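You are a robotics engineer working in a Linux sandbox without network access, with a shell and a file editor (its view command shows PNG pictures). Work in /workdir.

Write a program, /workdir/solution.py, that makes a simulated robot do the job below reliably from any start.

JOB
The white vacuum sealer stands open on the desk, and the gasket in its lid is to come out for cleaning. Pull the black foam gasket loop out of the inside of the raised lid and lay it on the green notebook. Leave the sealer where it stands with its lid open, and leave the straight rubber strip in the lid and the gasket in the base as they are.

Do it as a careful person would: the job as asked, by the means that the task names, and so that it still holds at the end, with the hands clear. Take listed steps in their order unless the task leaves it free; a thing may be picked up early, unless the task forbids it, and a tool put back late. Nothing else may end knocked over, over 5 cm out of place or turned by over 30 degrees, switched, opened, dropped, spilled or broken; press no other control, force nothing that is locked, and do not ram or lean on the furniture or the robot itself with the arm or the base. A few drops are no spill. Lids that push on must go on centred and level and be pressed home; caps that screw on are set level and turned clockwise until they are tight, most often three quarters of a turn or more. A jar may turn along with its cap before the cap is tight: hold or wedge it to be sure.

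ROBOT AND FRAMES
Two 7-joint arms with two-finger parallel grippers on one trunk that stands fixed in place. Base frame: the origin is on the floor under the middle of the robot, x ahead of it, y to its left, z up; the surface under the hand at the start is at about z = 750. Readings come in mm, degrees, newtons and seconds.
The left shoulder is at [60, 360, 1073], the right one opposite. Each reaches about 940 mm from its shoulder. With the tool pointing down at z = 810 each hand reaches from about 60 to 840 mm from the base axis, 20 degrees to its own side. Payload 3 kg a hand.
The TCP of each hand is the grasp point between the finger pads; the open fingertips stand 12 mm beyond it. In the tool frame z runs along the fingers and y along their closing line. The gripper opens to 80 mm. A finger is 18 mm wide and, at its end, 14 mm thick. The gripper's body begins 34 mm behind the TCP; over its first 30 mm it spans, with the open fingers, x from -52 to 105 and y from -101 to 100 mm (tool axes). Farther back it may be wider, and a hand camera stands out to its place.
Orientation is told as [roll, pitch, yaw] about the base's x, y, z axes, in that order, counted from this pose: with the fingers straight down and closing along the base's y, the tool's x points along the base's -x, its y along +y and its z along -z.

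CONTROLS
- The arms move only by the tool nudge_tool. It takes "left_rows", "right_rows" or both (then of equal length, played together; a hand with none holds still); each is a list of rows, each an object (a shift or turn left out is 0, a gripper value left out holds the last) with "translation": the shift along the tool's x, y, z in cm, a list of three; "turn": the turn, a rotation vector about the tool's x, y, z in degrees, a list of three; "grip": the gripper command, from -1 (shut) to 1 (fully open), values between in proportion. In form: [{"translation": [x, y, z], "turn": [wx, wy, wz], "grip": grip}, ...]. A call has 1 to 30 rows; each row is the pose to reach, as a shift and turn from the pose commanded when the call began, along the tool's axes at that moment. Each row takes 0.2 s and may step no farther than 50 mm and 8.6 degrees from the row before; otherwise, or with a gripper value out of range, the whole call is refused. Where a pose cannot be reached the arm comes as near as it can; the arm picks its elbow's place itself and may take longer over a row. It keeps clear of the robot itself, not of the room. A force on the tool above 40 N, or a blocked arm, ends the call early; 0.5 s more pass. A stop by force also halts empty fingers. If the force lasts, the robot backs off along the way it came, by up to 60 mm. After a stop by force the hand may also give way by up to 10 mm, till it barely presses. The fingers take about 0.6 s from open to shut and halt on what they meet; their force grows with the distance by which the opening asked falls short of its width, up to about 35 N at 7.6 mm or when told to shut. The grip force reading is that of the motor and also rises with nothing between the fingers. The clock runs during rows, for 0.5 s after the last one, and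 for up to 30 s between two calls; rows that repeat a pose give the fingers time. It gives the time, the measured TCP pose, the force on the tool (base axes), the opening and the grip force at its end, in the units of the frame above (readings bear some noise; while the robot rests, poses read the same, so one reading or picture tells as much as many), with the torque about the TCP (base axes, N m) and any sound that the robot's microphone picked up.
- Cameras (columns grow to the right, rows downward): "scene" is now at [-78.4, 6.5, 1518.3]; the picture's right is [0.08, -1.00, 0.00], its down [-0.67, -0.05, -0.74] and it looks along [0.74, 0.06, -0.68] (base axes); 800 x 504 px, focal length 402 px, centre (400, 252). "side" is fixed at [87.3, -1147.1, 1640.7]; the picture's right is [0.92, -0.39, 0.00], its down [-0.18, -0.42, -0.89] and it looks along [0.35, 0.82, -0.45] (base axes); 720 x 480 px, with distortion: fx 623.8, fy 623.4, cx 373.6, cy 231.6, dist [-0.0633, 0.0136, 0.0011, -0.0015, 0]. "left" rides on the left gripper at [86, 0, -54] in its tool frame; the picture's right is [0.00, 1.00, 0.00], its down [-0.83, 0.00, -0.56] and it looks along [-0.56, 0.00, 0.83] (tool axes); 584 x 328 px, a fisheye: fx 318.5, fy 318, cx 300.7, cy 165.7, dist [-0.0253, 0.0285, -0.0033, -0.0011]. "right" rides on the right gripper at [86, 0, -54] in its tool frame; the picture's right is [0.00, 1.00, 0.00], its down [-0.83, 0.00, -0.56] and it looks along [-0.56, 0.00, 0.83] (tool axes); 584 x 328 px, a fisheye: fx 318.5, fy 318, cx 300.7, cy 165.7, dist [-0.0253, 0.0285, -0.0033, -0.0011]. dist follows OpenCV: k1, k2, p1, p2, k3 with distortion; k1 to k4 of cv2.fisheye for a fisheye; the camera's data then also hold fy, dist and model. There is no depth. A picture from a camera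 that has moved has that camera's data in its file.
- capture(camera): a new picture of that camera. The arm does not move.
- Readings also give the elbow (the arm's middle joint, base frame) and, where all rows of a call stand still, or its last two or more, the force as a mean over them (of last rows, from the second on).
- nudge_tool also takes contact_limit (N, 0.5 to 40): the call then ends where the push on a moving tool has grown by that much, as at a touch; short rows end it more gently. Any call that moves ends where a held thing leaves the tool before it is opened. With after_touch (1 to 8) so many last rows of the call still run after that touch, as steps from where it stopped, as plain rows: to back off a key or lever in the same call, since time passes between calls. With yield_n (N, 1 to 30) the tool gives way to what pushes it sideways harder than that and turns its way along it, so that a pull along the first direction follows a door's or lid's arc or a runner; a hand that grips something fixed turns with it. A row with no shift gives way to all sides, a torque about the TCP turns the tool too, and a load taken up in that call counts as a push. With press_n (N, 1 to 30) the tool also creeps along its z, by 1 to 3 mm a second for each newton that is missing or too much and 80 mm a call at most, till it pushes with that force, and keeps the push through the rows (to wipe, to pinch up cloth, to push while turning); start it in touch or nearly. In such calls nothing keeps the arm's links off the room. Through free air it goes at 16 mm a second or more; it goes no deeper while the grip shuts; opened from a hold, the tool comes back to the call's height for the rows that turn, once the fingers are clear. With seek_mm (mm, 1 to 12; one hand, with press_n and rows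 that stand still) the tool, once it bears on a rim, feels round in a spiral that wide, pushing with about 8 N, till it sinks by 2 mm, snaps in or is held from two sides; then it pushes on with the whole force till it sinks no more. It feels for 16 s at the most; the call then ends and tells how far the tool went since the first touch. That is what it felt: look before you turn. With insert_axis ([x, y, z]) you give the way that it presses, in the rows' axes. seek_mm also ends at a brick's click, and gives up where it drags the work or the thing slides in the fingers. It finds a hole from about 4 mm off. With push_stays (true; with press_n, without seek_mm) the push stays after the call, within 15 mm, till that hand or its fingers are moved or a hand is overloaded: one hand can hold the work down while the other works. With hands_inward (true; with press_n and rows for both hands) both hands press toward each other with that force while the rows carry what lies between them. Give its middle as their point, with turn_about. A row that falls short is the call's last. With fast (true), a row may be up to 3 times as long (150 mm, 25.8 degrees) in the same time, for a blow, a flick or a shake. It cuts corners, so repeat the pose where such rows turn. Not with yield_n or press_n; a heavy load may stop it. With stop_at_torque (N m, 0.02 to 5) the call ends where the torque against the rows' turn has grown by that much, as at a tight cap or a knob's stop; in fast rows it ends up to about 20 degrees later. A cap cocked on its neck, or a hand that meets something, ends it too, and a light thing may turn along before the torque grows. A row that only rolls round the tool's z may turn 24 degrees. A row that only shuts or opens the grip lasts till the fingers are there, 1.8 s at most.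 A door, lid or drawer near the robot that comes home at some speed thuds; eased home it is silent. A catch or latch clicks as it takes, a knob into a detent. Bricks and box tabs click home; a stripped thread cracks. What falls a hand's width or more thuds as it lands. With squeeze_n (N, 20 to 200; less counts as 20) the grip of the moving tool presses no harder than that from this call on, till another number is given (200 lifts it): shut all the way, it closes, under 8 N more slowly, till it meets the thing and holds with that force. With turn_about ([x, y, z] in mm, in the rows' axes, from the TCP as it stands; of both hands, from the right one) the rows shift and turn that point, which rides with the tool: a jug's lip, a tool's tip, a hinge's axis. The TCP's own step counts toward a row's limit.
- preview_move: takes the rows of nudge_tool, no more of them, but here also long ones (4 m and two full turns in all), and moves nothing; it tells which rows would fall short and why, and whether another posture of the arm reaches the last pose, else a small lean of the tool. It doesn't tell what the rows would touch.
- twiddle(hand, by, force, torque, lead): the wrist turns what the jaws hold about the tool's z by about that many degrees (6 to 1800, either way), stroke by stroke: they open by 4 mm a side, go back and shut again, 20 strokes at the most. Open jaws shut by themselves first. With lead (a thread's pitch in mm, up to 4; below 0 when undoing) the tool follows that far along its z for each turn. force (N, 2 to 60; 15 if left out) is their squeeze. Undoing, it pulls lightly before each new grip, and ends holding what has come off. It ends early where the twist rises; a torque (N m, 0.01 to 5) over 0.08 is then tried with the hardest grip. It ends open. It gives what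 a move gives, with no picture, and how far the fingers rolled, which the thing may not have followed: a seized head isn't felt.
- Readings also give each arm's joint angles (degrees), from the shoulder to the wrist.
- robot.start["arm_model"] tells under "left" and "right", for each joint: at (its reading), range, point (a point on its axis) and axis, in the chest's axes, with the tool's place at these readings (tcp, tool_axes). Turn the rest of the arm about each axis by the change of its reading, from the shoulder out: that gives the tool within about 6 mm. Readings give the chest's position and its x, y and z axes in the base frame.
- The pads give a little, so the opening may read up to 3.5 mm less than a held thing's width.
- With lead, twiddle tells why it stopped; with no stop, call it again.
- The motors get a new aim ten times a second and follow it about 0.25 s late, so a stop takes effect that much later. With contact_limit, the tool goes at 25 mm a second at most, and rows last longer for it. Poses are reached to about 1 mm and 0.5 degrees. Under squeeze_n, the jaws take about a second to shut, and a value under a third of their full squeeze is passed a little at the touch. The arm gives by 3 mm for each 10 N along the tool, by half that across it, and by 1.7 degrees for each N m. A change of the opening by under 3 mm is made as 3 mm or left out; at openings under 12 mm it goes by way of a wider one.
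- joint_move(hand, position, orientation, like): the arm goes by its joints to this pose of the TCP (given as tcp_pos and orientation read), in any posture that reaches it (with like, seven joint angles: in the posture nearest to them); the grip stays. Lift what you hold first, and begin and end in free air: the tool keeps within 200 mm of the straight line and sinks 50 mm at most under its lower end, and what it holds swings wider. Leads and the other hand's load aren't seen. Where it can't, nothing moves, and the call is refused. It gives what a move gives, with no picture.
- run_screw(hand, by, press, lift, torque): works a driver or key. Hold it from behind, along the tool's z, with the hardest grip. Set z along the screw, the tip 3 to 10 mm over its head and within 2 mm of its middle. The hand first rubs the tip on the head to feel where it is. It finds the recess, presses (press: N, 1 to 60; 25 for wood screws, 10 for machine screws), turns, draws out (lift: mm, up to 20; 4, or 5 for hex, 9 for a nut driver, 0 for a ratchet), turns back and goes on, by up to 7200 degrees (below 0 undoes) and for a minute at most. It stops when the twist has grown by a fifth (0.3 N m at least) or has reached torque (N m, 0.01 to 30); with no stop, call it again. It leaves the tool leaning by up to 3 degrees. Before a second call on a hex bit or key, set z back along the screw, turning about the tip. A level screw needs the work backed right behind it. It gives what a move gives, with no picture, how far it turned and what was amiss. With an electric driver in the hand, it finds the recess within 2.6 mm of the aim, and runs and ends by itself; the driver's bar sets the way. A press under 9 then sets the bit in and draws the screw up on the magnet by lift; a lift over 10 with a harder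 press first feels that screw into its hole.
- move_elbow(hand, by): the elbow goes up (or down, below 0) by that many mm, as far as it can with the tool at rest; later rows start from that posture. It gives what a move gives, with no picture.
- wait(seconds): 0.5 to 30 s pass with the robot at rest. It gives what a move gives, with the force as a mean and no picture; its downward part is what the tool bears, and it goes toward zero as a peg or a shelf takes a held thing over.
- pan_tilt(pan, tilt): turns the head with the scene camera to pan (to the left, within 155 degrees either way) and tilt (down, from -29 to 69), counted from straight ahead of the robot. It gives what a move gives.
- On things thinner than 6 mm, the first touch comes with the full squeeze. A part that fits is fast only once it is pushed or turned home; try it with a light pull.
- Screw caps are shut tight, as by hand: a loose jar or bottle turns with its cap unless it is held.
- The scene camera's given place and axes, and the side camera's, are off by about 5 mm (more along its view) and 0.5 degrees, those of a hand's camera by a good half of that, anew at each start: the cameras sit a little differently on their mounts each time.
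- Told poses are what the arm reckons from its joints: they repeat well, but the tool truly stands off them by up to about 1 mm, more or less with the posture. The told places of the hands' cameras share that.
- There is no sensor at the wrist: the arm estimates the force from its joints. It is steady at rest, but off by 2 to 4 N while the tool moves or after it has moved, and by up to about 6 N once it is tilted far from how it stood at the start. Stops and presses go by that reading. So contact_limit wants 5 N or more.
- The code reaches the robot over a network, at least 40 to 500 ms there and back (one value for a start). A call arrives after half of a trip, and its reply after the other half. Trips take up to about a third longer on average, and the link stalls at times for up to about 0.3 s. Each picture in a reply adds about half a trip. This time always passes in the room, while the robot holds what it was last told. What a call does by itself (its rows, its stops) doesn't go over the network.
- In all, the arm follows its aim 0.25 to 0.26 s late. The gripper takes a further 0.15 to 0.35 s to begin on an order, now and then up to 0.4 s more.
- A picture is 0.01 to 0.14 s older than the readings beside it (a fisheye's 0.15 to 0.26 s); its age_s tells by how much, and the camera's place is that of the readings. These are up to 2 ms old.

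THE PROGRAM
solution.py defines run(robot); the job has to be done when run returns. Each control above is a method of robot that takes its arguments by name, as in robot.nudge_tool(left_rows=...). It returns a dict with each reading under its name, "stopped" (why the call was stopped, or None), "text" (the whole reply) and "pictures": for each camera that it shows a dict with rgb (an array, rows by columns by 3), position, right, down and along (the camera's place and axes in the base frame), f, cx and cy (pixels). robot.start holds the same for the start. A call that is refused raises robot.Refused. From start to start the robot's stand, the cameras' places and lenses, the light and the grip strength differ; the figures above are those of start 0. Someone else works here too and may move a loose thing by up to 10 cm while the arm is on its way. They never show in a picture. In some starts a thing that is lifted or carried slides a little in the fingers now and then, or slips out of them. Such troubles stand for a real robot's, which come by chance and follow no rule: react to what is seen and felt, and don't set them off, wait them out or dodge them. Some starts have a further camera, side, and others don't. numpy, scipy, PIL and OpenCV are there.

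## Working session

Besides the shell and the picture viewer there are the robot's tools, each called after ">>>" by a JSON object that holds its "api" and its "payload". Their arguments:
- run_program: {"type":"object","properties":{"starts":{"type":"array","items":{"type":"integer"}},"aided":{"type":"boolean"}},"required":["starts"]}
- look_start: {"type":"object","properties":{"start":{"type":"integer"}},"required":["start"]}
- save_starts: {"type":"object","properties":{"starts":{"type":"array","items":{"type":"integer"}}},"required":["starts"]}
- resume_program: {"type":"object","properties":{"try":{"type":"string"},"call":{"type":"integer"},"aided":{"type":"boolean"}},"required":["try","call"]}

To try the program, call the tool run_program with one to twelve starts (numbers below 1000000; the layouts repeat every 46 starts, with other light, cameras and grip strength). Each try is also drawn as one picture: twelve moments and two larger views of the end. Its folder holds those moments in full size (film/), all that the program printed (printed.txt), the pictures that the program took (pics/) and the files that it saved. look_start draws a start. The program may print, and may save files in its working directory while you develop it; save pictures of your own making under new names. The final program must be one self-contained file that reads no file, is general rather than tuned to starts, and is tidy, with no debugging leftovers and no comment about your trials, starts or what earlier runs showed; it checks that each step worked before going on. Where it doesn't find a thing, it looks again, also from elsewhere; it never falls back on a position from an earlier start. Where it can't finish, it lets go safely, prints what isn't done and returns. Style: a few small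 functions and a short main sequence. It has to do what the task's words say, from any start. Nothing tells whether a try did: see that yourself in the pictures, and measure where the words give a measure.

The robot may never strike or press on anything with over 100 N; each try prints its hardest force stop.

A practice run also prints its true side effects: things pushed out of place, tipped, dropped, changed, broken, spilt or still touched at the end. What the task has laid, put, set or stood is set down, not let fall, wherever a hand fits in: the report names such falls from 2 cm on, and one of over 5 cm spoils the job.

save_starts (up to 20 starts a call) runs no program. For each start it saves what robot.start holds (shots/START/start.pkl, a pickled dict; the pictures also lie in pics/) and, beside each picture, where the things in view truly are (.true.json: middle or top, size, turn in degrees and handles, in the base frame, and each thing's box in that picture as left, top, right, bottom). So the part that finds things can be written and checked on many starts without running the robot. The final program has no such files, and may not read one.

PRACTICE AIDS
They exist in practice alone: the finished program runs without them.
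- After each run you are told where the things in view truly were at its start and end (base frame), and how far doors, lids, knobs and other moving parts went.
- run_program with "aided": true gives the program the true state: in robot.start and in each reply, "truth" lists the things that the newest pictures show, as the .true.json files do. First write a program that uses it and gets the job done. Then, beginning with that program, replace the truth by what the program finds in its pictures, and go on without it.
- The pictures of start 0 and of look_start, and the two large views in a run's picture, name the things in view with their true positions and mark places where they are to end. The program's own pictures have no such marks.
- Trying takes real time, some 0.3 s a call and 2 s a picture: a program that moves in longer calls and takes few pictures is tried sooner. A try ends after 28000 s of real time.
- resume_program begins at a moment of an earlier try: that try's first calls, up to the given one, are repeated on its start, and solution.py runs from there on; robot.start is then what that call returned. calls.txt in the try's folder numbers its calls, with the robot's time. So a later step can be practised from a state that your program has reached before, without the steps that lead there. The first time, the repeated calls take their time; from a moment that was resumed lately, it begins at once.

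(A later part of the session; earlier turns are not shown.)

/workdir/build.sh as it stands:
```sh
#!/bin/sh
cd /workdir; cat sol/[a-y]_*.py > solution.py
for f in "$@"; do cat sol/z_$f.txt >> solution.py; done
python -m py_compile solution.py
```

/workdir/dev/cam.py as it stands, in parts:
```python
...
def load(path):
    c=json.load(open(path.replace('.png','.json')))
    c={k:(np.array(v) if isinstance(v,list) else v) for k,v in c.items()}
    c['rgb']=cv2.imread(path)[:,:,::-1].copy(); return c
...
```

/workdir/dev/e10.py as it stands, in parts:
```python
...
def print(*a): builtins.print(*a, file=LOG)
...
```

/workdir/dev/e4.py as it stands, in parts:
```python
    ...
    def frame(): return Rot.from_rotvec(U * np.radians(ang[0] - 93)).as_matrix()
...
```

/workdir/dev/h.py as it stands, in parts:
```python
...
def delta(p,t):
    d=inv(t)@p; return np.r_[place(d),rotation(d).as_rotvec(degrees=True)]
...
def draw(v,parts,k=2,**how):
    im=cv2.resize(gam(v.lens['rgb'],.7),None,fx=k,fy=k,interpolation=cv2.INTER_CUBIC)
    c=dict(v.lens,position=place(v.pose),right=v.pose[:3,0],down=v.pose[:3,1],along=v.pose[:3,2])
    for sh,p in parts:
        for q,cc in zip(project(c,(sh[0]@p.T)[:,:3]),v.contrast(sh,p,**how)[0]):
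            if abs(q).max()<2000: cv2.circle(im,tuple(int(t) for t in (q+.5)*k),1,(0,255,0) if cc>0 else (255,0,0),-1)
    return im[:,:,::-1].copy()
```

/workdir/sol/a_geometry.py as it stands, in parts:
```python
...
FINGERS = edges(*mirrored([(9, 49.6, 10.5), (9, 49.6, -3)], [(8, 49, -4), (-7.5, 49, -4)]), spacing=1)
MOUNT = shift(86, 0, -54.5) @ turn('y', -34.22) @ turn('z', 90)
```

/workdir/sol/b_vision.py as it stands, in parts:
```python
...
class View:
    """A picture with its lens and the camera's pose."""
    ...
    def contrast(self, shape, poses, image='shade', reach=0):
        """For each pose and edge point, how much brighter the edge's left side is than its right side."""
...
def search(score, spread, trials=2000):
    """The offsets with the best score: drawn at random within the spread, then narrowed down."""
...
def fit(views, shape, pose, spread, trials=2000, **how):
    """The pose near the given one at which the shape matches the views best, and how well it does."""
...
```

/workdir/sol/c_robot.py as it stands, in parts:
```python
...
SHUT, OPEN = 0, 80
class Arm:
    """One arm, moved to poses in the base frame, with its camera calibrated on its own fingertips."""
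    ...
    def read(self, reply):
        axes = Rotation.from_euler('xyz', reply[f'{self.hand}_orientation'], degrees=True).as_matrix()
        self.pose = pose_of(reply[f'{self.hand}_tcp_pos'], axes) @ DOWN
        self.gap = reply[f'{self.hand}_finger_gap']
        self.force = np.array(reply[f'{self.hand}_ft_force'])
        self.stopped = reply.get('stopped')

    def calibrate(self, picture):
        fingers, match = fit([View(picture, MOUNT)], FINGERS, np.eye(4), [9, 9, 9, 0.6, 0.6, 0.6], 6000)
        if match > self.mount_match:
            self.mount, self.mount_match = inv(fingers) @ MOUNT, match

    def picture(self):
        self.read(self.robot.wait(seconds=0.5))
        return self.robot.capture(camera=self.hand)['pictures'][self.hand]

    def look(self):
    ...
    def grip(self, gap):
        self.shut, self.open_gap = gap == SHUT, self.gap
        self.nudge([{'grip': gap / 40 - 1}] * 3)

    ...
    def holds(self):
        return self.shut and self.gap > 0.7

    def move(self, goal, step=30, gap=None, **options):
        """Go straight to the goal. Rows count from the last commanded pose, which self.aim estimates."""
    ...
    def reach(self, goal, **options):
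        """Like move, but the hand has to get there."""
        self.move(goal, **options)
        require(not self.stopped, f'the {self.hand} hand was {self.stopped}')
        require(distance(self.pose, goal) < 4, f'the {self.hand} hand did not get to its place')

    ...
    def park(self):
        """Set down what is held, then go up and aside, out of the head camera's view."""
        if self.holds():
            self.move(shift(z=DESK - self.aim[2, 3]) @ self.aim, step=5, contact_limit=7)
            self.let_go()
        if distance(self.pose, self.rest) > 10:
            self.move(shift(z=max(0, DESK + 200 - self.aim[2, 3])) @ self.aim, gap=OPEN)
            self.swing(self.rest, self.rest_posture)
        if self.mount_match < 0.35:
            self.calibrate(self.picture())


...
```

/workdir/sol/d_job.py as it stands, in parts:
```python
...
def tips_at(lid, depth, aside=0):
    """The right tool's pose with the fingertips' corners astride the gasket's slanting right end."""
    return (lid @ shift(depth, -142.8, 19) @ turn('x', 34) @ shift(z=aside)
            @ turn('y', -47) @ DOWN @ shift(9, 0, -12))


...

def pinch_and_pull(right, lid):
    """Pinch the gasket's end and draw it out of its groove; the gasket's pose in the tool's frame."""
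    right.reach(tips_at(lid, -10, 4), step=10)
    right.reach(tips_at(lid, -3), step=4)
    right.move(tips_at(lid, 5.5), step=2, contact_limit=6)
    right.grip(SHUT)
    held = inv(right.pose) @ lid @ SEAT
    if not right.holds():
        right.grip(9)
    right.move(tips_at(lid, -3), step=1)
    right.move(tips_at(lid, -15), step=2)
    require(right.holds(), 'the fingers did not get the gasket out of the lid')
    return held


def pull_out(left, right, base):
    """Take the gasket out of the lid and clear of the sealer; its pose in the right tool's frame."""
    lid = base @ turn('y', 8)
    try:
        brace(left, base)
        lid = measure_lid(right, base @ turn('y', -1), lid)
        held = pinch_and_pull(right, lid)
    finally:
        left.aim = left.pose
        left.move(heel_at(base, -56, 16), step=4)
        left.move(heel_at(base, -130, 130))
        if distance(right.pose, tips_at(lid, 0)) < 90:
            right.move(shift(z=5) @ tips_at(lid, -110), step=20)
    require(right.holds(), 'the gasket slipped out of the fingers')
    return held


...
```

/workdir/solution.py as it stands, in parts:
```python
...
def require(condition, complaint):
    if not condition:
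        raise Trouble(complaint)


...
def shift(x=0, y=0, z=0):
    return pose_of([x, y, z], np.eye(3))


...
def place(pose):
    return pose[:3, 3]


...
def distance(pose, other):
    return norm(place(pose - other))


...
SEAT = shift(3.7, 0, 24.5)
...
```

View /tmp/v/a.png

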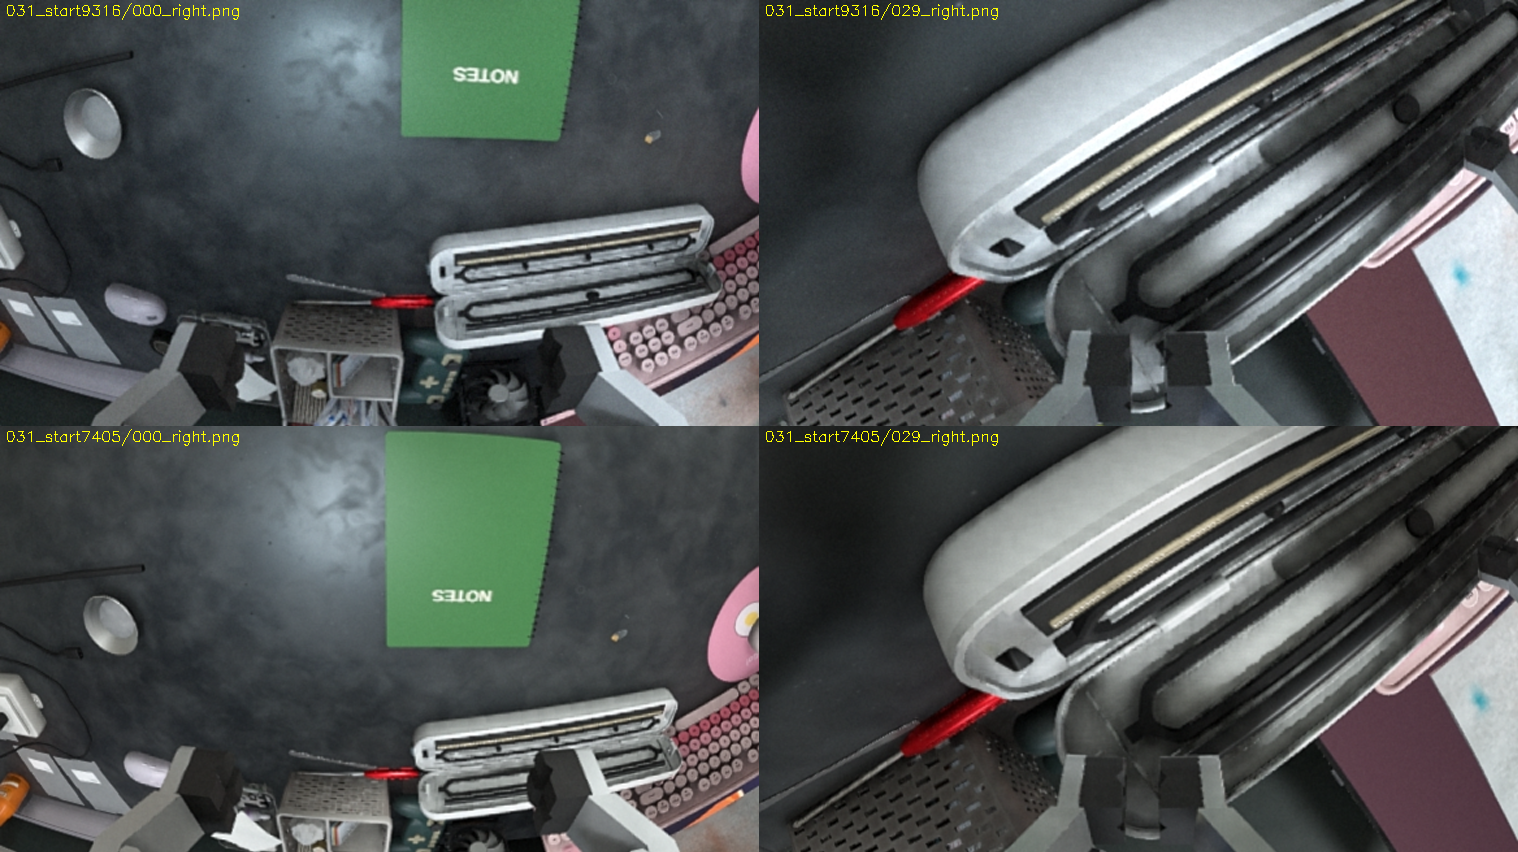

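```bash
cd /workdir && cat dev/cam.py | head -30; cat > dev/c1.py <<'P'
exec(open('/workdir/dev/h.py').read())
out=[]
for d in ['runs/031_start9316','runs/031_start7405']:
    p=load(d+'/pics/000_right')
    v=View(p,MOUNT)
    f,m=fit([v],FINGERS,np.eye(4),[9,9,9,.6,.6,.6],6000)
    print(delta(f,np.eye(4)),m)
    out.append(draw(v,[(FINGERS,f)],3)[660:,250:1550])
cv2.imwrite('/tmp/v/a.png',np.vstack(out))
P
python dev/c1.py
```

```text
import json,cv2,numpy as np
from scipy.spatial.transform import Rotation as Rot
def load(path):
    c=json.load(open(path.replace('.png','.json')))
    c={k:(np.array(v) if isinstance(v,list) else v) for k,v in c.items()}
    c['rgb']=cv2.imread(path)[:,:,::-1].copy(); return c
def project(c,P):
    Q=(np.asarray(P,float)-c['position'])@np.array([c['right'],c['down'],c['along']]).T
    if c.get('model')=='fisheye':
        r=np.hypot(Q[...,0],Q[...,1])+1e-9; t=np.arctan2(r,Q[...,2]); k=c['dist']
        s=t*(1+k[0]*t**2+k[1]*t**4+k[2]*t**6+k[3]*t**8)/r
        x,y=Q[...,0]*s,Q[...,1]*s
    else:
        x,y=Q[...,0]/Q[...,2],Q[...,1]/Q[...,2]
        if 'dist' in c:
            k1,k2,p1,p2,k3=c['dist']; r2=x*x+y*y; g=1+k1*r2+k2*r2*r2+k3*r2**3
            x,y=x*g+2*p1*x*y+p2*(r2+2*x*x),y*g+p1*(r2+2*y*y)+2*p2*x*y
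    return np.stack([c['cx']+c['f']*x,c['cy']+c.get('fy',c['f'])*y],-1)
def ray(c,px):
    px=np.asarray(px,float)
    x,y=(px[...,0]-c['cx'])/c['f'],(px[...,1]-c['cy'])/c.get('fy',c['f'])
    if c.get('model')=='fisheye':
        d=np.hypot(x,y)+1e-9;t=d.copy();k=c['dist']
        for _ in range(10): t=d/(1+k[0]*t**2+k[1]*t**4+k[2]*t**6+k[3]*t**8)
        v=np.stack([x/d*np.sin(t),y/d*np.sin(t),np.cos(t)],-1)
    else: v=np.stack([x,y,np.ones_like(x)],-1)
    v=v@np.array([c['right'],c['down'],c['along']]); return v/np.linalg.norm(v,axis=-1,keepdims=True)
def ortho(c,o,ex,ey,xs,ys):
    P=o+xs[None,:,None]*ex+ys[:,None,None]*ey
    m=project(c,P).astype(np.float32)Traceback (most recent call last):
  File "/workdir/dev/c1.py", line 4, in <module>
    p=load(d+'/pics/000_right')
  File "/workdir/dev/cam.py", line 4, in load
    c=json.load(open(path.replace('.png','.json')))
                ~~~~^^^^^^^^^^^^^^^^^^^^^^^^^^^^^^
FileNotFoundError: [Errno 2] No such file or directory: 'runs/031_start9316/pics/000_right'
```

View /tmp/v/a.png

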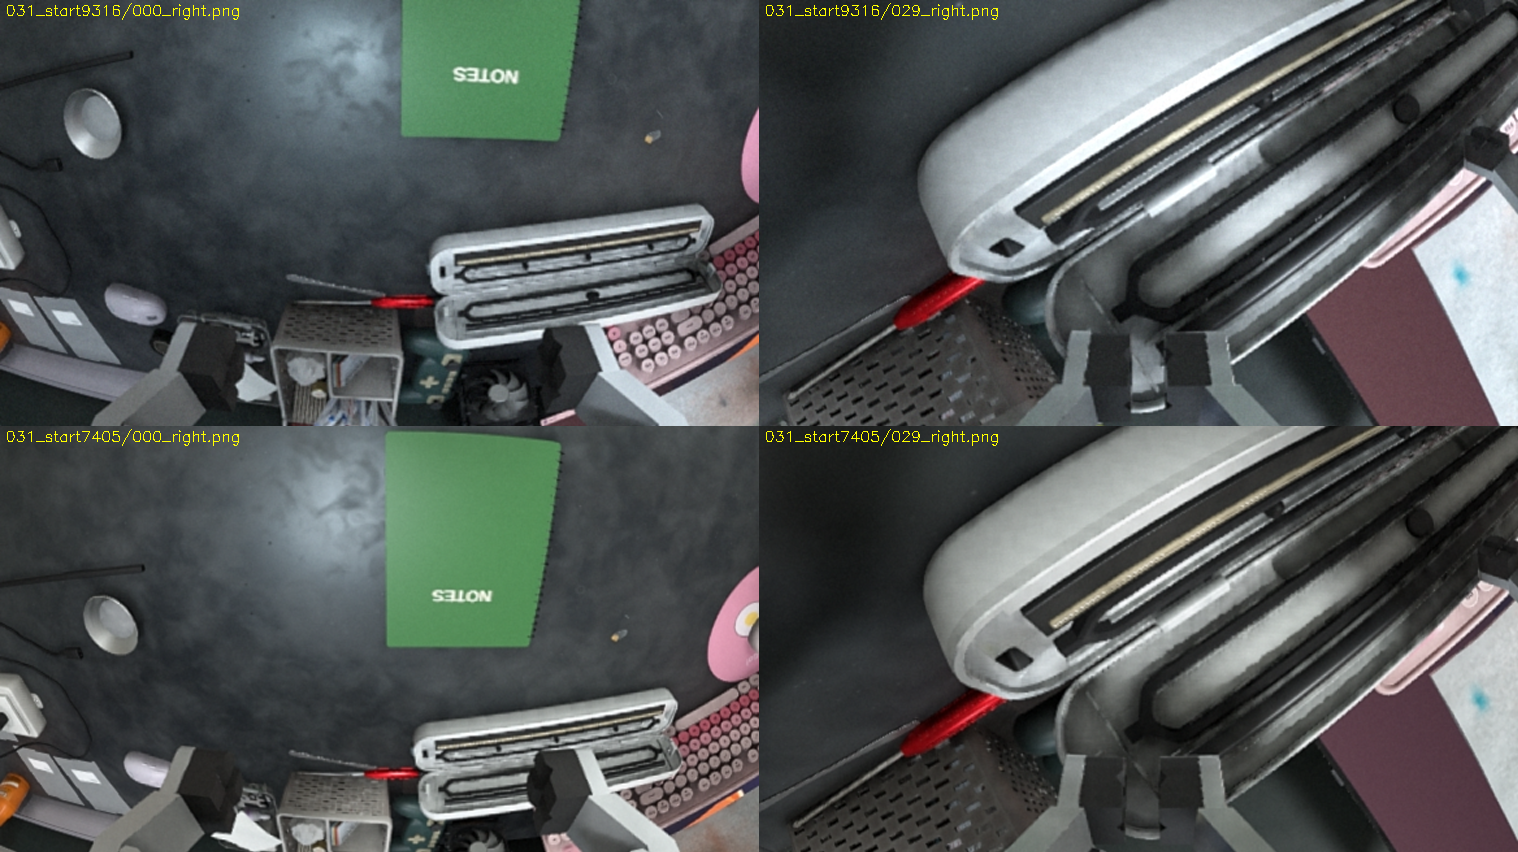

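```bash
cd /workdir && sed -i "s#000_right'#000_right.png'#" dev/c1.py && python dev/c1.py
```

```text
[-7.4  -5.58  2.53 -0.25  0.14  0.44] 0.42896572
[-0.7  -2.25 -0.41 -0.31 -0.16 -0.57] 0.5665392
```

View /tmp/v/a.png

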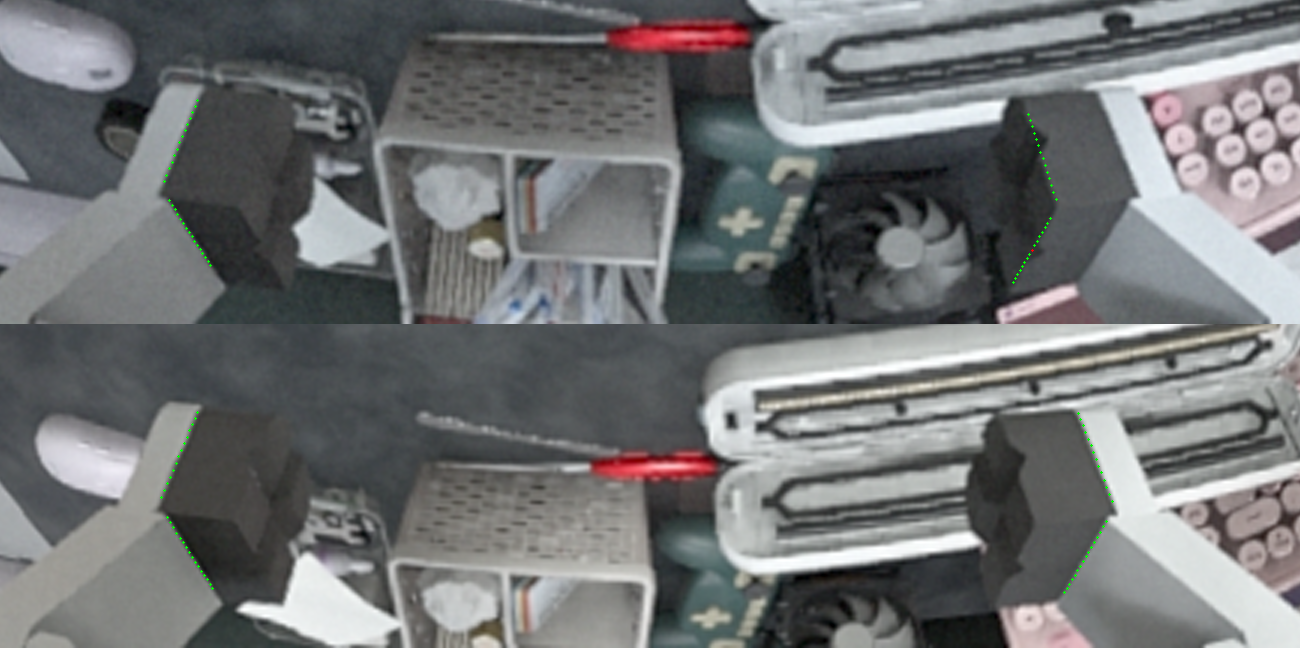

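```bash
cd /workdir && cat > dev/c2.py <<'P'
exec(open('/workdir/dev/h.py').read())
from multiprocessing import Pool
F={}
for f in glob.glob('shots/*/pics/000_[lr]*t.png')+glob.glob('runs/03[01]_*/pics/000_[lr]*t.png'):
    F[(int(re.search(r'(?:start|shots/)(\d+)',f).group(1)),f[-9:-4].strip('_'))]=f
def one(k):
    v=View(load(F[k]),MOUNT); I=np.eye(4); r=[]
    t=time.process_time(); r.append(fit([v],FINGERS,I,[9,9,9,.6,.6,.6],6000)); t0=time.process_time()-t
    t=time.process_time(); p,_=fit([v],FINGERS,I,[9,9,9,0,0,0],6000,reach=1.5); r.append(fit([v],FINGERS,p,[2,2,2,.6,.6,.6])); t1=time.process_time()-t
    p,_=fit([v],FINGERS,I,[10,10,10,0,0,0],60000); r.append(fit([v],FINGERS,p,[2,2,2,.6,.6,.6]))
    halves=[v.contrast(FINGERS,r[1][0])[0].reshape(4,-1).mean(1) if FINGERS.shape[1]%4==0 else 0]
    c=v.contrast(FINGERS,r[1][0])[0]; n=len(c)//2
    return k,[(delta(p,I),m) for p,m in r],(c[:n].mean(),c[n:].mean()),t0,t1
if __name__=='__main__':
    R=Pool(2).map(one,sorted(F)); print(len(R),np.mean([r[3:] for r in R],0))
    for k,r,h,*_ in R:
        best=max(m for _,m in r)
        if min(m for _,m in r)<best-0.03: print(k,*[f'{d[:3]} {m:.2f}' for d,m in r])
    D=np.array([r[1][1][0] for r in R]); print(D.mean(0),D.std(0),abs(D).max(0))
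    print('match',np.percentile([r[1][1][1] for r in R],[0,5,50,100]),'weaker half',np.percentile([min(r[2]) for r in R],[0,5,50,100]))
P
OMP_NUM_THREADS=1 python dev/c2.py
```

```text
152 [0.16 0.27]
(28, 'right') [-6.25 -7.78 -5.99] 0.40 [ 1.69 -2.4  -9.92] 0.55 [ 1.79 -2.57 -9.88] 0.56
(9316, 'right') [-7.4  -5.58  2.53] 0.43 [ 0.62 -0.52 -2.26] 0.56 [ 0.64 -0.67 -2.26] 0.57
[-0.68 -0.05 -0.71 -0.01 -0.07  0.04] [2.29 1.66 2.81 0.16 0.09 0.15] [8.41 5.16 9.92 0.48 0.35 0.42]
match [0.42 0.45 0.55 0.66] weaker half [0.33 0.4  0.49 0.66]
```

```bash
cd /workdir && python - <<'P'
s=open('sol/c_robot.py').read()
old=s[s.index("    def calibrate(self, picture):"):s.index("    def picture(self):")]
new='''    def calibrate(self, picture):
        view = View(picture, MOUNT)
        rough, _ = fit([view], FINGERS, np.eye(4), [12, 12, 12, 0, 0, 0], 15000, reach=1.5)
        fingers, _ = fit([view], FINGERS, rough, [2, 2, 2, 0.6, 0.6, 0.6])
        match = min(view.match(finger, fingers) for finger in np.split(FINGERS, 2, axis=1))
        if match > self.mount_match:
            self.mount, self.mount_match = inv(fingers) @ MOUNT, match

'''
s=s.replace(old,new).replace("self.mount_match < 0.35","self.mount_match < 0.3")
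open('sol/c_robot.py','w').write(s)
s=open('sol/d_job.py').read()
old=s[s.index("def pinch_and_pull"):s.index("def pull_out")]
new='''def pinch(right, lid):
    """Shut the fingers on the gasket's end, reaching deeper while they neither get it nor touch the lid."""
    right.reach(tips_at(lid, -10, 4), step=10)
    right.reach(tips_at(lid, -3), step=4)
    for depth, step in ((5.5, 2), (8.5, 1), (11.5, 1)):
        right.move(tips_at(lid, depth), step=step, contact_limit=6)
        touched = right.stopped
        right.grip(SHUT)
        if right.holds():
            return
        right.grip(9)
        if touched:
            return


def pinch_and_pull(right, lid):
    """Draw the gasket out of its groove by its end; its pose in the tool's frame."""
    pinch(right, lid)
    held = inv(right.pose) @ lid @ SEAT
    right.move(tips_at(lid, -3), step=1)
    right.move(tips_at(lid, -15), step=2)
    require(right.holds(), 'the fingers did not get the gasket out of the lid')
    return held


'''
open('sol/d_job.py','w').write(s.replace(old,new))
P
cat > dev/c3.py <<'P'
exec(open('/workdir/dev/h.py').read())
from multiprocessing import Pool
F={}
for f in glob.glob('shots/*/pics/000_[lr]*t.png')+glob.glob('runs/03[01]_*/pics/000_[lr]*t.png'):
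    F[(int(re.search(r'(?:start|shots/)(\d+)',f).group(1)),f[-9:-4].strip('_'))]=f
def cal(v,start):
    p,_=fit([v],FINGERS,start,[12,12,12,0,0,0],15000,reach=1.5); p,_=fit([v],FINGERS,p,[2,2,2,.6,.6,.6])
    return p,min(v.match(f,p) for f in np.split(FINGERS,2,axis=1))
def one(k):
    v=View(load(F[k]),MOUNT); p,m=cal(v,np.eye(4)); rng=np.random.default_rng(k[0])
    out=[]
    for _ in range(4):
        q,n=cal(v,shift(*(place(p)+rng.uniform(-10,10,3)))); out.append((distance(p,q),n))
    return k,m,out
if __name__=='__main__':
    R=Pool(2).map(one,sorted(F))
    print(np.percentile([r[1] for r in R],[0,5,50]),np.percentile([o[0] for r in R for o in r[2]],[50,95,99,100]))
    for k,m,o in R:
        if max(d for d,_ in o)>1.2: print(k,m,np.array(o).T)
P
OMP_NUM_THREADS=1 python dev/c3.py
# test of the deeper pinch: deliberately keep the old, faulty calibration
./build.sh debug; cat >> solution.py <<'P'
def _old(self, picture):
    fingers, match = fit([View(picture, MOUNT)], FINGERS, np.eye(4), [9, 9, 9, 0.6, 0.6, 0.6], 6000)
    self.mount, self.mount_match = inv(fingers) @ MOUNT, match
Arm.calibrate = _old
P
```

```text
[0.33 0.4  0.49] [0.05 0.16 0.21 0.39]
```

>>> {"api": "run_program", "payload": {"starts": [9316], "aided": true}}

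```text
start 9316: the program ran to its end; ended at 422 s after 238 calls; force stops 0; side effects: none; picture: runs/033_start9316/film.png
truly, at the start (base frame, mm): sealer lid middle [813.0, 18.0, 815.0], turned to 93.0 degrees (shut 0.0, open 93.0); function two key middle [743.0, 339.0, 861.0], slid to -0.0 (shut 0.0, open 3.0); function one key middle [733.0, 355.0, 861.0], slid to -0.0 (shut 0.0, open 3.0); function three key middle [753.0, 323.0, 861.0], slid to -0.0 (shut 0.0, open 3.0); function four key middle [763.0, 307.0, 861.0], slid to -0.0 (shut 0.0, open 3.0); escape key middle [712.0, 387.0, 861.0], slid to -0.0 (shut 0.0, open 3.0); three key middle [738.0, 336.0, 840.0], slid to -0.0 (shut 0.0, open 3.0); two key middle [728.0, 352.0, 840.0], slid to -0.0 (shut 0.0, open 3.0); four key middle [749.0, 320.0, 840.0], slid to -0.0 (shut 0.0, open 3.0); one key middle [718.0, 368.0, 840.0], slid to -0.0 (shut 0.0, open 3.0); function five key middle [778.0, 283.0, 861.0], slid to -0.0 (shut 0.0, open 3.0); five key middle [759.0, 304.0, 840.0], slid to -0.0 (shut 0.0, open 3.0); grave key middle [708.0, 384.0, 840.0], slid to -0.0 (shut 0.0, open 3.0); six key middle [769.0, 288.0, 840.0], slid to -0.0 (shut 0.0, open 3.0); pink mouse top button middle [631.0, 367.0, 783.0], slid to -0.0 (shut 0.0, open 1.0); w key middle [730.0, 342.0, 822.0], slid to -0.0 (shut 0.0, open 3.0)
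truly, at the end (base frame, mm): sealer lid middle [820.0, 18.0, 813.0], turned to 100.0 degrees (shut 0.0, open 93.0); new sealing strip length middle [550.0, -474.0, 753.0], turned to -0.0 degrees (shut 0.0, open 50.0); escape key middle [712.0, 387.0, 861.0], slid to -0.0 (shut 0.0, open 3.0); pink mouse left button middle [620.0, 389.0, 774.0], slid to -0.0 (shut 0.0, open 1.0); grave key middle [708.0, 384.0, 840.0], slid to -0.0 (shut 0.0, open 3.0); new sealing strip length middle [550.0, -516.0, 753.0], turned to -0.0 degrees (shut 0.0, open 50.0); pink mouse middle [629.0, 355.0, 769.0], turned -8.0 degrees; pink mouse right button middle [648.0, 385.0, 774.0], slid to -0.0 (shut 0.0, open 1.0); one key middle [718.0, 368.0, 840.0], slid to -0.0 (shut 0.0, open 3.0); function one key middle [733.0, 355.0, 861.0], slid to -0.0 (shut 0.0, open 3.0); tab key middle [707.0, 378.0, 822.0], slid to -0.0 (shut 0.0, open 3.0); new sealing strip length middle [550.0, -558.0, 753.0], turned to 0.0 degrees (shut 0.0, open 50.0); two key middle [728.0, 352.0, 840.0], slid to -0.0 (shut 0.0, open 3.0); round mouse mat middle [618.0, 317.0, 751.0], turned -90.0 degrees; steel screw dish middle [612.0, -515.0, 760.0], turned -90.0 degrees; function two key middle [743.0, 339.0, 861.0], slid to -0.0 (shut 0.0, open 3.0)
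truly, parts that move: sealer lid turns from 0 (shut) to 93 (open) degrees: 93 at the start, 93 to 100 on the way, 100 at the end; function two key slides from 0 (shut) to 3 (open) mm: -0 at the start, -0 to -0 on the way, -0 at the end; function one key slides from 0 (shut) to 3 (open) mm: -0 at the start, -0 to -0 on the way, -0 at the end; function three key slides from 0 (shut) to 3 (open) mm: -0 at the start, -0 to -0 on the way, -0 at the end; function four key slides from 0 (shut) to 3 (open) mm: -0 at the start, -0 to -0 on the way, -0 at the end; escape key slides from 0 (shut) to 3 (open) mm: -0 at the start, -0 to -0 on the way, -0 at the end; three key slides from 0 (shut) to 3 (open) mm: -0 at the start, -0 to -0 on the way, -0 at the end; two key slides from 0 (shut) to 3 (open) mm: -0 at the start, -0 to -0 on the way, -0 at the end
Trouble: the fingers did not get the gasket out of the lid
Trouble: the fingers did not get the gasket out of the lid
Trouble: the fingers did not get the gasket out of the lid
Trouble: the fingers did not get the gasket out of the lid
Trouble: the fingers did not get the gasket out of the lid
Trouble: the fingers did not get the gasket out of the lid
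Not done: the gasket has not been laid on the notebook.
```

```bash
cd /workdir && sed 's/ q \[[^]]*\]//' runs/033_start9316/log.txt | cut -c1-140 | awk '/   match 0.[12]/{c++} c>=1' | grep -v "^l\|fit" | head -48
```

```text
   match 0.21
r 39.2 [ 788.1 -127.7  810.5] F [ 0.4 -1.8  2.3] gap 8.1  
r 41.2 [ 794.8 -123.4  806.5] F [ 0.3 -2.6  1.2] gap 8.1  
     T [('upper fo', [805.0, 16.0, 809.0], -82.0, 82), ('vacuum s', [769.0, 12.0, 768.0], -82.0, 1)]
r 42.8 [ 803.1 -123.3  805.4] F [-1.2 -1.3  1.9] gap 8.1  
r 44.4 [ 803.  -122.4  805.3] F [ 0.  -1.1  3. ] gap 0.0  
r 46.1 [ 802.6 -122.4  805.8] F [-0.1 -1.3  3.1] gap 9.9  
r 47.4 [ 805.5 -122.9  805.6] F [-0.5 -2.5  3.7] gap 9.9  
     T [('upper fo', [806.0, 16.0, 809.0], -82.0, 81), ('vacuum s', [769.0, 12.0, 768.0], -82.0, 1)]
r 49.1 [ 805.7 -122.1  805.6] F [-1.9 -1.4  3.7] gap 0.0  
     T [('upper fo', [806.0, 17.0, 809.0], -82.0, 81), ('vacuum s', [770.0, 12.0, 768.0], -82.0, 1)]
r 50.7 [ 805.8 -122.3  805.3] F [-1.  -1.4  3. ] gap 9.9  
     T [('upper fo', [806.0, 17.0, 808.0], -82.0, 81), ('vacuum s', [770.0, 12.0, 768.0], -82.0, 0)]
r 52.6 [ 806.1 -122.2  805.3] F [-2.1 -2.5  3.6] gap 9.9 stopped in row 4 (right hand): the force on the tool changed by as much as was aske
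     T [('upper fo', [806.0, 17.0, 808.0], -82.0, 81), ('vacuum s', [770.0, 12.0, 768.0], -82.0, 1)]
r 54.2 [ 806.4 -122.3  806. ] F [-1.1 -2.9  3.4] gap 0.0  
     T [('upper fo', [806.0, 17.0, 809.0], -82.0, 81), ('vacuum s', [770.0, 12.0, 768.0], -82.0, 1)]
r 55.6 [ 806.4 -122.4  805.7] F [-1.6 -1.8  3.6] gap 9.9  
     T [('upper fo', [806.0, 17.0, 808.0], -82.0, 81), ('vacuum s', [770.0, 12.0, 768.0], -82.0, 1)]
r 58.6 [ 795.2 -123.5  807.6] F [-0.7 -2.2  1.1] gap 9.9  
     T [('upper fo', [806.0, 17.0, 809.0], -82.0, 81), ('vacuum s', [770.0, 12.0, 768.0], -82.0, 1)]
r 60.7 [ 783.6 -124.7  808.4] F [ 0.2 -2.6  2.2] gap 9.9  
     T [('upper fo', [807.0, 17.0, 808.0], -82.0, 80), ('vacuum s', [770.0, 12.0, 768.0], -82.0, 0)]
r 65.6 [ 689.9 -138.3  821.2] F [-0.2 -2.2  1.6] gap 9.9  
     T [('notebook', [540.0, -120.0, 756.0], -90.0, 0), ('vacuum s', [770.0, 12.0, 768.0], -82.0, 0), ('upper fo', [807.0, 17.0, 808.0], -82
PRINT Trouble: the fingers did not get the gasket out of the lid
r 67.3 [ 688.5 -137.6  948.8] F [ 0.9 -1.4  1. ] gap 80.0  
     T [('upper fo', [807.0, 17.0, 808.0], -82.0, 80), ('vacuum s', [770.0, 12.0, 768.0], -82.0, 0)]
r 70.8 [ 450.  -399.9 1049.4] F [ 1.4 -0.2  1.2] gap 80.0  
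   match 0.32
   match 0.38
     T [('upper fo', [806.0, 17.0, 809.0], -82.0, 81), ('vacuum s', [770.0, 12.0, 768.0], -82.0, 1)]
r 100.0 [ 717.4 -137.2  907.7] F [ 0.5 -0.6  0.9] gap 80.0  
r 101.2 [ 758.5 -150.6  841.5] F [ 0.8 -0.4  1.6] gap 9.0  
r 102.3 [ 758.5 -150.7  840.8] F [ 0.8 -1.3  0.8] gap 9.0  
r 104.5 [ 778.3 -140.6  830.3] F [-0.5 -2.7  3.2] gap 9.0  
r 105.6 [ 778.5 -140.3  830. ] F [-0.7 -2.   3.1] gap 9.0  
   match 0.19
r 109.6 [ 789.6 -127.1  811.4] F [ 0.9 -0.3  2. ] gap 9.0  
     T [('upper fo', [806.0, 16.0, 809.0], -82.0, 81), ('vacuum s', [770.0, 12.0, 768.0], -82.0, 1)]
r 110.8 [ 795.8 -123.4  807.3] F [ 0.1 -1.5  1.4] gap 9.0  
r 112.6 [ 804.2 -122.3  806.3] F [2.  0.6 1.5] gap 9.0  
r 114.1 [ 803.8 -122.2  806.3] F [1.3 0.4 1.6] gap 0.0  
r 115.7 [ 803.8 -122.4  806.3] F [ 1.2 -0.6  1.6] gap 9.9  
r 116.9 [ 806.4 -122.9  806.1] F [-0.8 -0.8  2.2] gap 9.9  
r 118.5 [ 806.7 -122.7  805.9] F [-2.8 -1.   2.7] gap 0.0  
r 120.1 [ 806.8 -122.8  806.6] F [-2.8 -1.2  2.7] gap 9.9  
     T [('upper fo', [806.0, 16.0, 808.0], -82.0, 81), ('vacuum s', [770.0, 12.0, 768.0], -82.0, 1)]
```

```bash
cd /workdir && ./build.sh debug && python - <<'P'
import pickle
D={round(pickle.load(open(f'/workdir/shots/{s}/start.pkl','rb'))['right_tcp_pos'][0]):b for s,b in ((28,-2.0),(29,-3.5),(30,-5.0))}
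open('solution.py','a').write(f'''
BIAS = {D}
ATTEMPTS = 2
_ml = measure_lid
def measure_lid(right, base, lid):
    return _ml(right, base, lid) @ shift(BIAS[round(right.robot.start['right_tcp_pos'][0])])
''');print(D)
P
```

```text
{557: -2.0, 552: -3.5, 485: -5.0}
```

>>> {"api": "run_program", "payload": {"starts": [28,29,30], "aided": true}}

```text
start 28: the program ran to its end; ended at 80 s after 46 calls; force stops 0; side effects: none; picture: runs/034_start28/film.png
truly, at the start (base frame, mm): sealer lid middle [863.0, 18.0, 815.0], turned to 93.0 degrees (shut 0.0, open 93.0); round mouse mat middle [668.0, 317.0, 751.0], turned -90.0 degrees; notebook middle [590.0, -120.0, 756.0], turned -90.0 degrees; pink mouse middle [679.0, 355.0, 769.0], turned -8.0 degrees; pink mouse left button middle [670.0, 389.0, 774.0], slid to -0.0 (shut 0.0, open 1.0); escape key middle [762.0, 387.0, 861.0], slid to -0.0 (shut 0.0, open 3.0); function one key middle [783.0, 355.0, 861.0], slid to -0.0 (shut 0.0, open 3.0); pink mouse right button middle [698.0, 385.0, 774.0], slid to -0.0 (shut 0.0, open 1.0); grave key middle [758.0, 384.0, 840.0], slid to -0.0 (shut 0.0, open 3.0); one key middle [768.0, 368.0, 840.0], slid to -0.0 (shut 0.0, open 3.0); function two key middle [793.0, 339.0, 861.0], slid to -0.0 (shut 0.0, open 3.0); two key middle [778.0, 352.0, 840.0], slid to -0.0 (shut 0.0, open 3.0); function three key middle [803.0, 323.0, 861.0], slid to -0.0 (shut 0.0, open 3.0); tab key middle [757.0, 378.0, 822.0], slid to -0.0 (shut 0.0, open 3.0); three key middle [788.0, 336.0, 840.0], slid to -0.0 (shut 0.0, open 3.0); q key middle [769.0, 358.0, 822.0], slid to -0.0 (shut 0.0, open 3.0)
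truly, at the end (base frame, mm): sealer lid middle [867.0, 18.0, 813.0], turned to 100.0 degrees (shut 0.0, open 93.0); new sealing strip length middle [600.0, -474.0, 753.0], turned to -0.0 degrees (shut 0.0, open 50.0); new sealing strip length middle [600.0, -516.0, 753.0], turned to -0.0 degrees (shut 0.0, open 50.0); pink mouse left button middle [670.0, 389.0, 774.0], slid to -0.0 (shut 0.0, open 1.0); escape key middle [762.0, 387.0, 861.0], slid to -0.0 (shut 0.0, open 3.0); new sealing strip length middle [600.0, -558.0, 753.0], turned to 0.0 degrees (shut 0.0, open 50.0); pink mouse middle [679.0, 355.0, 769.0], turned -8.0 degrees; pink mouse right button middle [698.0, 385.0, 774.0], slid to -0.0 (shut 0.0, open 1.0); grave key middle [758.0, 384.0, 840.0], slid to -0.0 (shut 0.0, open 3.0); round mouse mat middle [668.0, 317.0, 751.0], turned -90.0 degrees; steel screw dish middle [662.0, -515.0, 760.0], turned -90.0 degrees; one key middle [768.0, 368.0, 840.0], slid to -0.0 (shut 0.0, open 3.0); tab key middle [757.0, 378.0, 822.0], slid to -0.0 (shut 0.0, open 3.0); function one key middle [783.0, 355.0, 861.0], slid to -0.0 (shut 0.0, open 3.0); new sealing strip middle [600.0, -600.0, 754.0], turned -90.0 degrees; two key middle [778.0, 352.0, 840.0], slid to -0.0 (shut 0.0, open 3.0)
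truly, parts that move: sealer lid turns from 0 (shut) to 93 (open) degrees: 93 at the start, 93 to 100 on the way, 100 at the end; pink mouse left button slides from 0 (shut) to 1 (open) mm: -0 at the start, -0 to -0 on the way, -0 at the end; escape key slides from 0 (shut) to 3 (open) mm: -0 at the start, -0 to -0 on the way, -0 at the end; function one key slides from 0 (shut) to 3 (open) mm: -0 at the start, -0 to -0 on the way, -0 at the end; pink mouse right button slides from 0 (shut) to 1 (open) mm: -0 at the start, -0 to -0 on the way, -0 at the end; grave key slides from 0 (shut) to 3 (open) mm: -0 at the start, -0 to -0 on the way, -0 at the end; one key slides from 0 (shut) to 3 (open) mm: -0 at the start, -0 to -0 on the way, -0 at the end; function two key slides from 0 (shut) to 3 (open) mm: -0 at the start, -0 to -0 on the way, -0 at the end
Done: the gasket lies on the notebook and the sealer stands open.

start 29: the program ran to its end; ended at 77 s after 46 calls; force stops 0; side effects: none; picture: runs/034_start29/film.png
truly, at the start (base frame, mm): sealer lid middle [813.0, 18.0, 815.0], turned to 93.0 degrees (shut 0.0, open 93.0); notebook middle [540.0, -120.0, 756.0], turned -90.0 degrees; round mouse mat middle [618.0, 317.0, 751.0], turned -90.0 degrees; pink mouse middle [629.0, 355.0, 769.0], turned -8.0 degrees; pink mouse left button middle [620.0, 389.0, 774.0], slid to -0.0 (shut 0.0, open 1.0); escape key middle [712.0, 387.0, 861.0], slid to -0.0 (shut 0.0, open 3.0); function one key middle [733.0, 355.0, 861.0], slid to -0.0 (shut 0.0, open 3.0); grave key middle [708.0, 384.0, 840.0], slid to -0.0 (shut 0.0, open 3.0); function two key middle [743.0, 339.0, 861.0], slid to -0.0 (shut 0.0, open 3.0); one key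 middle [718.0, 368.0, 840.0], slid to -0.0 (shut 0.0, open 3.0); two key middle [728.0, 352.0, 840.0], slid to -0.0 (shut 0.0, open 3.0); rubber sealing strip length middle [821.0, -108.0, 829.0], turned to -0.0 degrees (shut 0.0, open 50.0); function three key middle [753.0, 323.0, 861.0], slid to -0.0 (shut 0.0, open 3.0); new sealing strip length middle [550.0, -474.0, 753.0], turned to -0.0 degrees (shut 0.0, open 50.0); pink mouse right button middle [648.0, 385.0, 774.0], slid to -0.0 (shut 0.0, open 1.0); three key middle [738.0, 336.0, 840.0], slid to -0.0 (shut 0.0, open 3.0)
truly, at the end (base frame, mm): sealer lid middle [817.0, 18.0, 813.0], turned to 100.0 degrees (shut 0.0, open 93.0); new sealing strip length middle [550.0, -474.0, 753.0], turned to -0.0 degrees (shut 0.0, open 50.0); escape key middle [712.0, 387.0, 861.0], slid to -0.0 (shut 0.0, open 3.0); pink mouse left button middle [620.0, 389.0, 774.0], slid to -0.0 (shut 0.0, open 1.0); grave key middle [708.0, 384.0, 840.0], slid to -0.0 (shut 0.0, open 3.0); new sealing strip length middle [550.0, -516.0, 753.0], turned to -0.0 degrees (shut 0.0, open 50.0); pink mouse middle [629.0, 355.0, 769.0], turned -8.0 degrees; pink mouse right button middle [648.0, 385.0, 774.0], slid to -0.0 (shut 0.0, open 1.0); one key middle [718.0, 368.0, 840.0], slid to -0.0 (shut 0.0, open 3.0); function one key middle [733.0, 355.0, 861.0], slid to -0.0 (shut 0.0, open 3.0); tab key middle [707.0, 378.0, 822.0], slid to -0.0 (shut 0.0, open 3.0); new sealing strip length middle [550.0, -558.0, 753.0], turned to 0.0 degrees (shut 0.0, open 50.0); two key middle [728.0, 352.0, 840.0], slid to -0.0 (shut 0.0, open 3.0); round mouse mat middle [618.0, 317.0, 751.0], turned -90.0 degrees; steel screw dish middle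 [612.0, -515.0, 760.0], turned -90.0 degrees; function two key middle [743.0, 339.0, 861.0], slid to -0.0 (shut 0.0, open 3.0)
truly, parts that move: sealer lid turns from 0 (shut) to 93 (open) degrees: 93 at the start, 93 to 100 on the way, 100 at the end; pink mouse left button slides from 0 (shut) to 1 (open) mm: -0 at the start, -0 to -0 on the way, -0 at the end; escape key slides from 0 (shut) to 3 (open) mm: -0 at the start, -0 to -0 on the way, -0 at the end; function one key slides from 0 (shut) to 3 (open) mm: -0 at the start, -0 to -0 on the way, -0 at the end; grave key slides from 0 (shut) to 3 (open) mm: -0 at the start, -0 to -0 on the way, -0 at the end; function two key slides from 0 (shut) to 3 (open) mm: -0 at the start, -0 to -0 on the way, -0 at the end; one key slides from 0 (shut) to 3 (open) mm: -0 at the start, -0 to -0 on the way, -0 at the end; two key slides from 0 (shut) to 3 (open) mm: -0 at the start, -0 to -0 on the way, -0 at the end
Done: the gasket lies on the notebook and the sealer stands open.

start 30: the program ran to its end; ended at 100 s after 52 calls; force stops 0; side effects: none; picture: runs/034_start30/film.png
truly, at the start (base frame, mm): sealer lid middle [763.0, 18.0, 815.0], turned to 93.0 degrees (shut 0.0, open 93.0); function two key middle [693.0, 339.0, 861.0], slid to -0.0 (shut 0.0, open 3.0); function one key middle [683.0, 355.0, 861.0], slid to -0.0 (shut 0.0, open 3.0); function three key middle [703.0, 323.0, 861.0], slid to -0.0 (shut 0.0, open 3.0); function four key middle [713.0, 307.0, 861.0], slid to -0.0 (shut 0.0, open 3.0); escape key middle [662.0, 387.0, 861.0], slid to -0.0 (shut 0.0, open 3.0); three key middle [688.0, 336.0, 840.0], slid to -0.0 (shut 0.0, open 3.0); two key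 middle [678.0, 352.0, 840.0], slid to -0.0 (shut 0.0, open 3.0); four key middle [699.0, 320.0, 840.0], slid to -0.0 (shut 0.0, open 3.0); function five key middle [728.0, 283.0, 861.0], slid to -0.0 (shut 0.0, open 3.0); one key middle [668.0, 368.0, 840.0], slid to -0.0 (shut 0.0, open 3.0); five key middle [709.0, 304.0, 840.0], slid to -0.0 (shut 0.0, open 3.0); grave key middle [658.0, 384.0, 840.0], slid to -0.0 (shut 0.0, open 3.0); six key middle [719.0, 288.0, 840.0], slid to -0.0 (shut 0.0, open 3.0); function six key middle [738.0, 267.0, 861.0], slid to -0.0 (shut 0.0, open 3.0); w key middle [680.0, 342.0, 822.0], slid to -0.0 (shut 0.0, open 3.0)
truly, at the end (base frame, mm): sealer lid middle [767.0, 18.0, 813.0], turned to 100.0 degrees (shut 0.0, open 93.0); escape key middle [662.0, 387.0, 861.0], slid to -0.0 (shut 0.0, open 3.0); grave key middle [658.0, 384.0, 840.0], slid to -0.0 (shut 0.0, open 3.0); pink mouse left button middle [570.0, 389.0, 774.0], slid to -0.0 (shut 0.0, open 1.0); function one key middle [683.0, 355.0, 861.0], slid to -0.0 (shut 0.0, open 3.0); one key middle [668.0, 368.0, 840.0], slid to -0.0 (shut 0.0, open 3.0); tab key middle [657.0, 378.0, 822.0], slid to -0.0 (shut 0.0, open 3.0); new sealing strip length middle [500.0, -474.0, 753.0], turned to -0.0 degrees (shut 0.0, open 50.0); pink mouse right button middle [598.0, 385.0, 774.0], slid to -0.0 (shut 0.0, open 1.0); function two key middle [693.0, 339.0, 861.0], slid to -0.0 (shut 0.0, open 3.0); two key middle [678.0, 352.0, 840.0], slid to -0.0 (shut 0.0, open 3.0); pink mouse middle [579.0, 355.0, 769.0], turned -8.0 degrees; q key middle [669.0, 358.0, 822.0], slid to -0.0 (shut 0.0, open 3.0); caps lock key middle [654.0, 374.0, 803.0], slid to -0.0 (shut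 0.0, open 3.0); new sealing strip length middle [500.0, -516.0, 753.0], turned to -0.0 degrees (shut 0.0, open 50.0); three key middle [688.0, 336.0, 840.0], slid to -0.0 (shut 0.0, open 3.0)
truly, parts that move: sealer lid turns from 0 (shut) to 93 (open) degrees: 93 at the start, 93 to 100 on the way, 100 at the end; function two key slides from 0 (shut) to 3 (open) mm: -0 at the start, -0 to -0 on the way, -0 at the end; function one key slides from 0 (shut) to 3 (open) mm: -0 at the start, -0 to -0 on the way, -0 at the end; function three key slides from 0 (shut) to 3 (open) mm: -0 at the start, -0 to -0 on the way, -0 at the end; function four key slides from 0 (shut) to 3 (open) mm: -0 at the start, -0 to -0 on the way, -0 at the end; escape key slides from 0 (shut) to 3 (open) mm: -0 at the start, -0 to -0 on the way, -0 at the end; three key slides from 0 (shut) to 3 (open) mm: -0 at the start, -0 to -0 on the way, -0 at the end; two key slides from 0 (shut) to 3 (open) mm: -0 at the start, -0 to -0 on the way, -0 at the end
Done: the gasket lies on the notebook and the sealer stands open.
```

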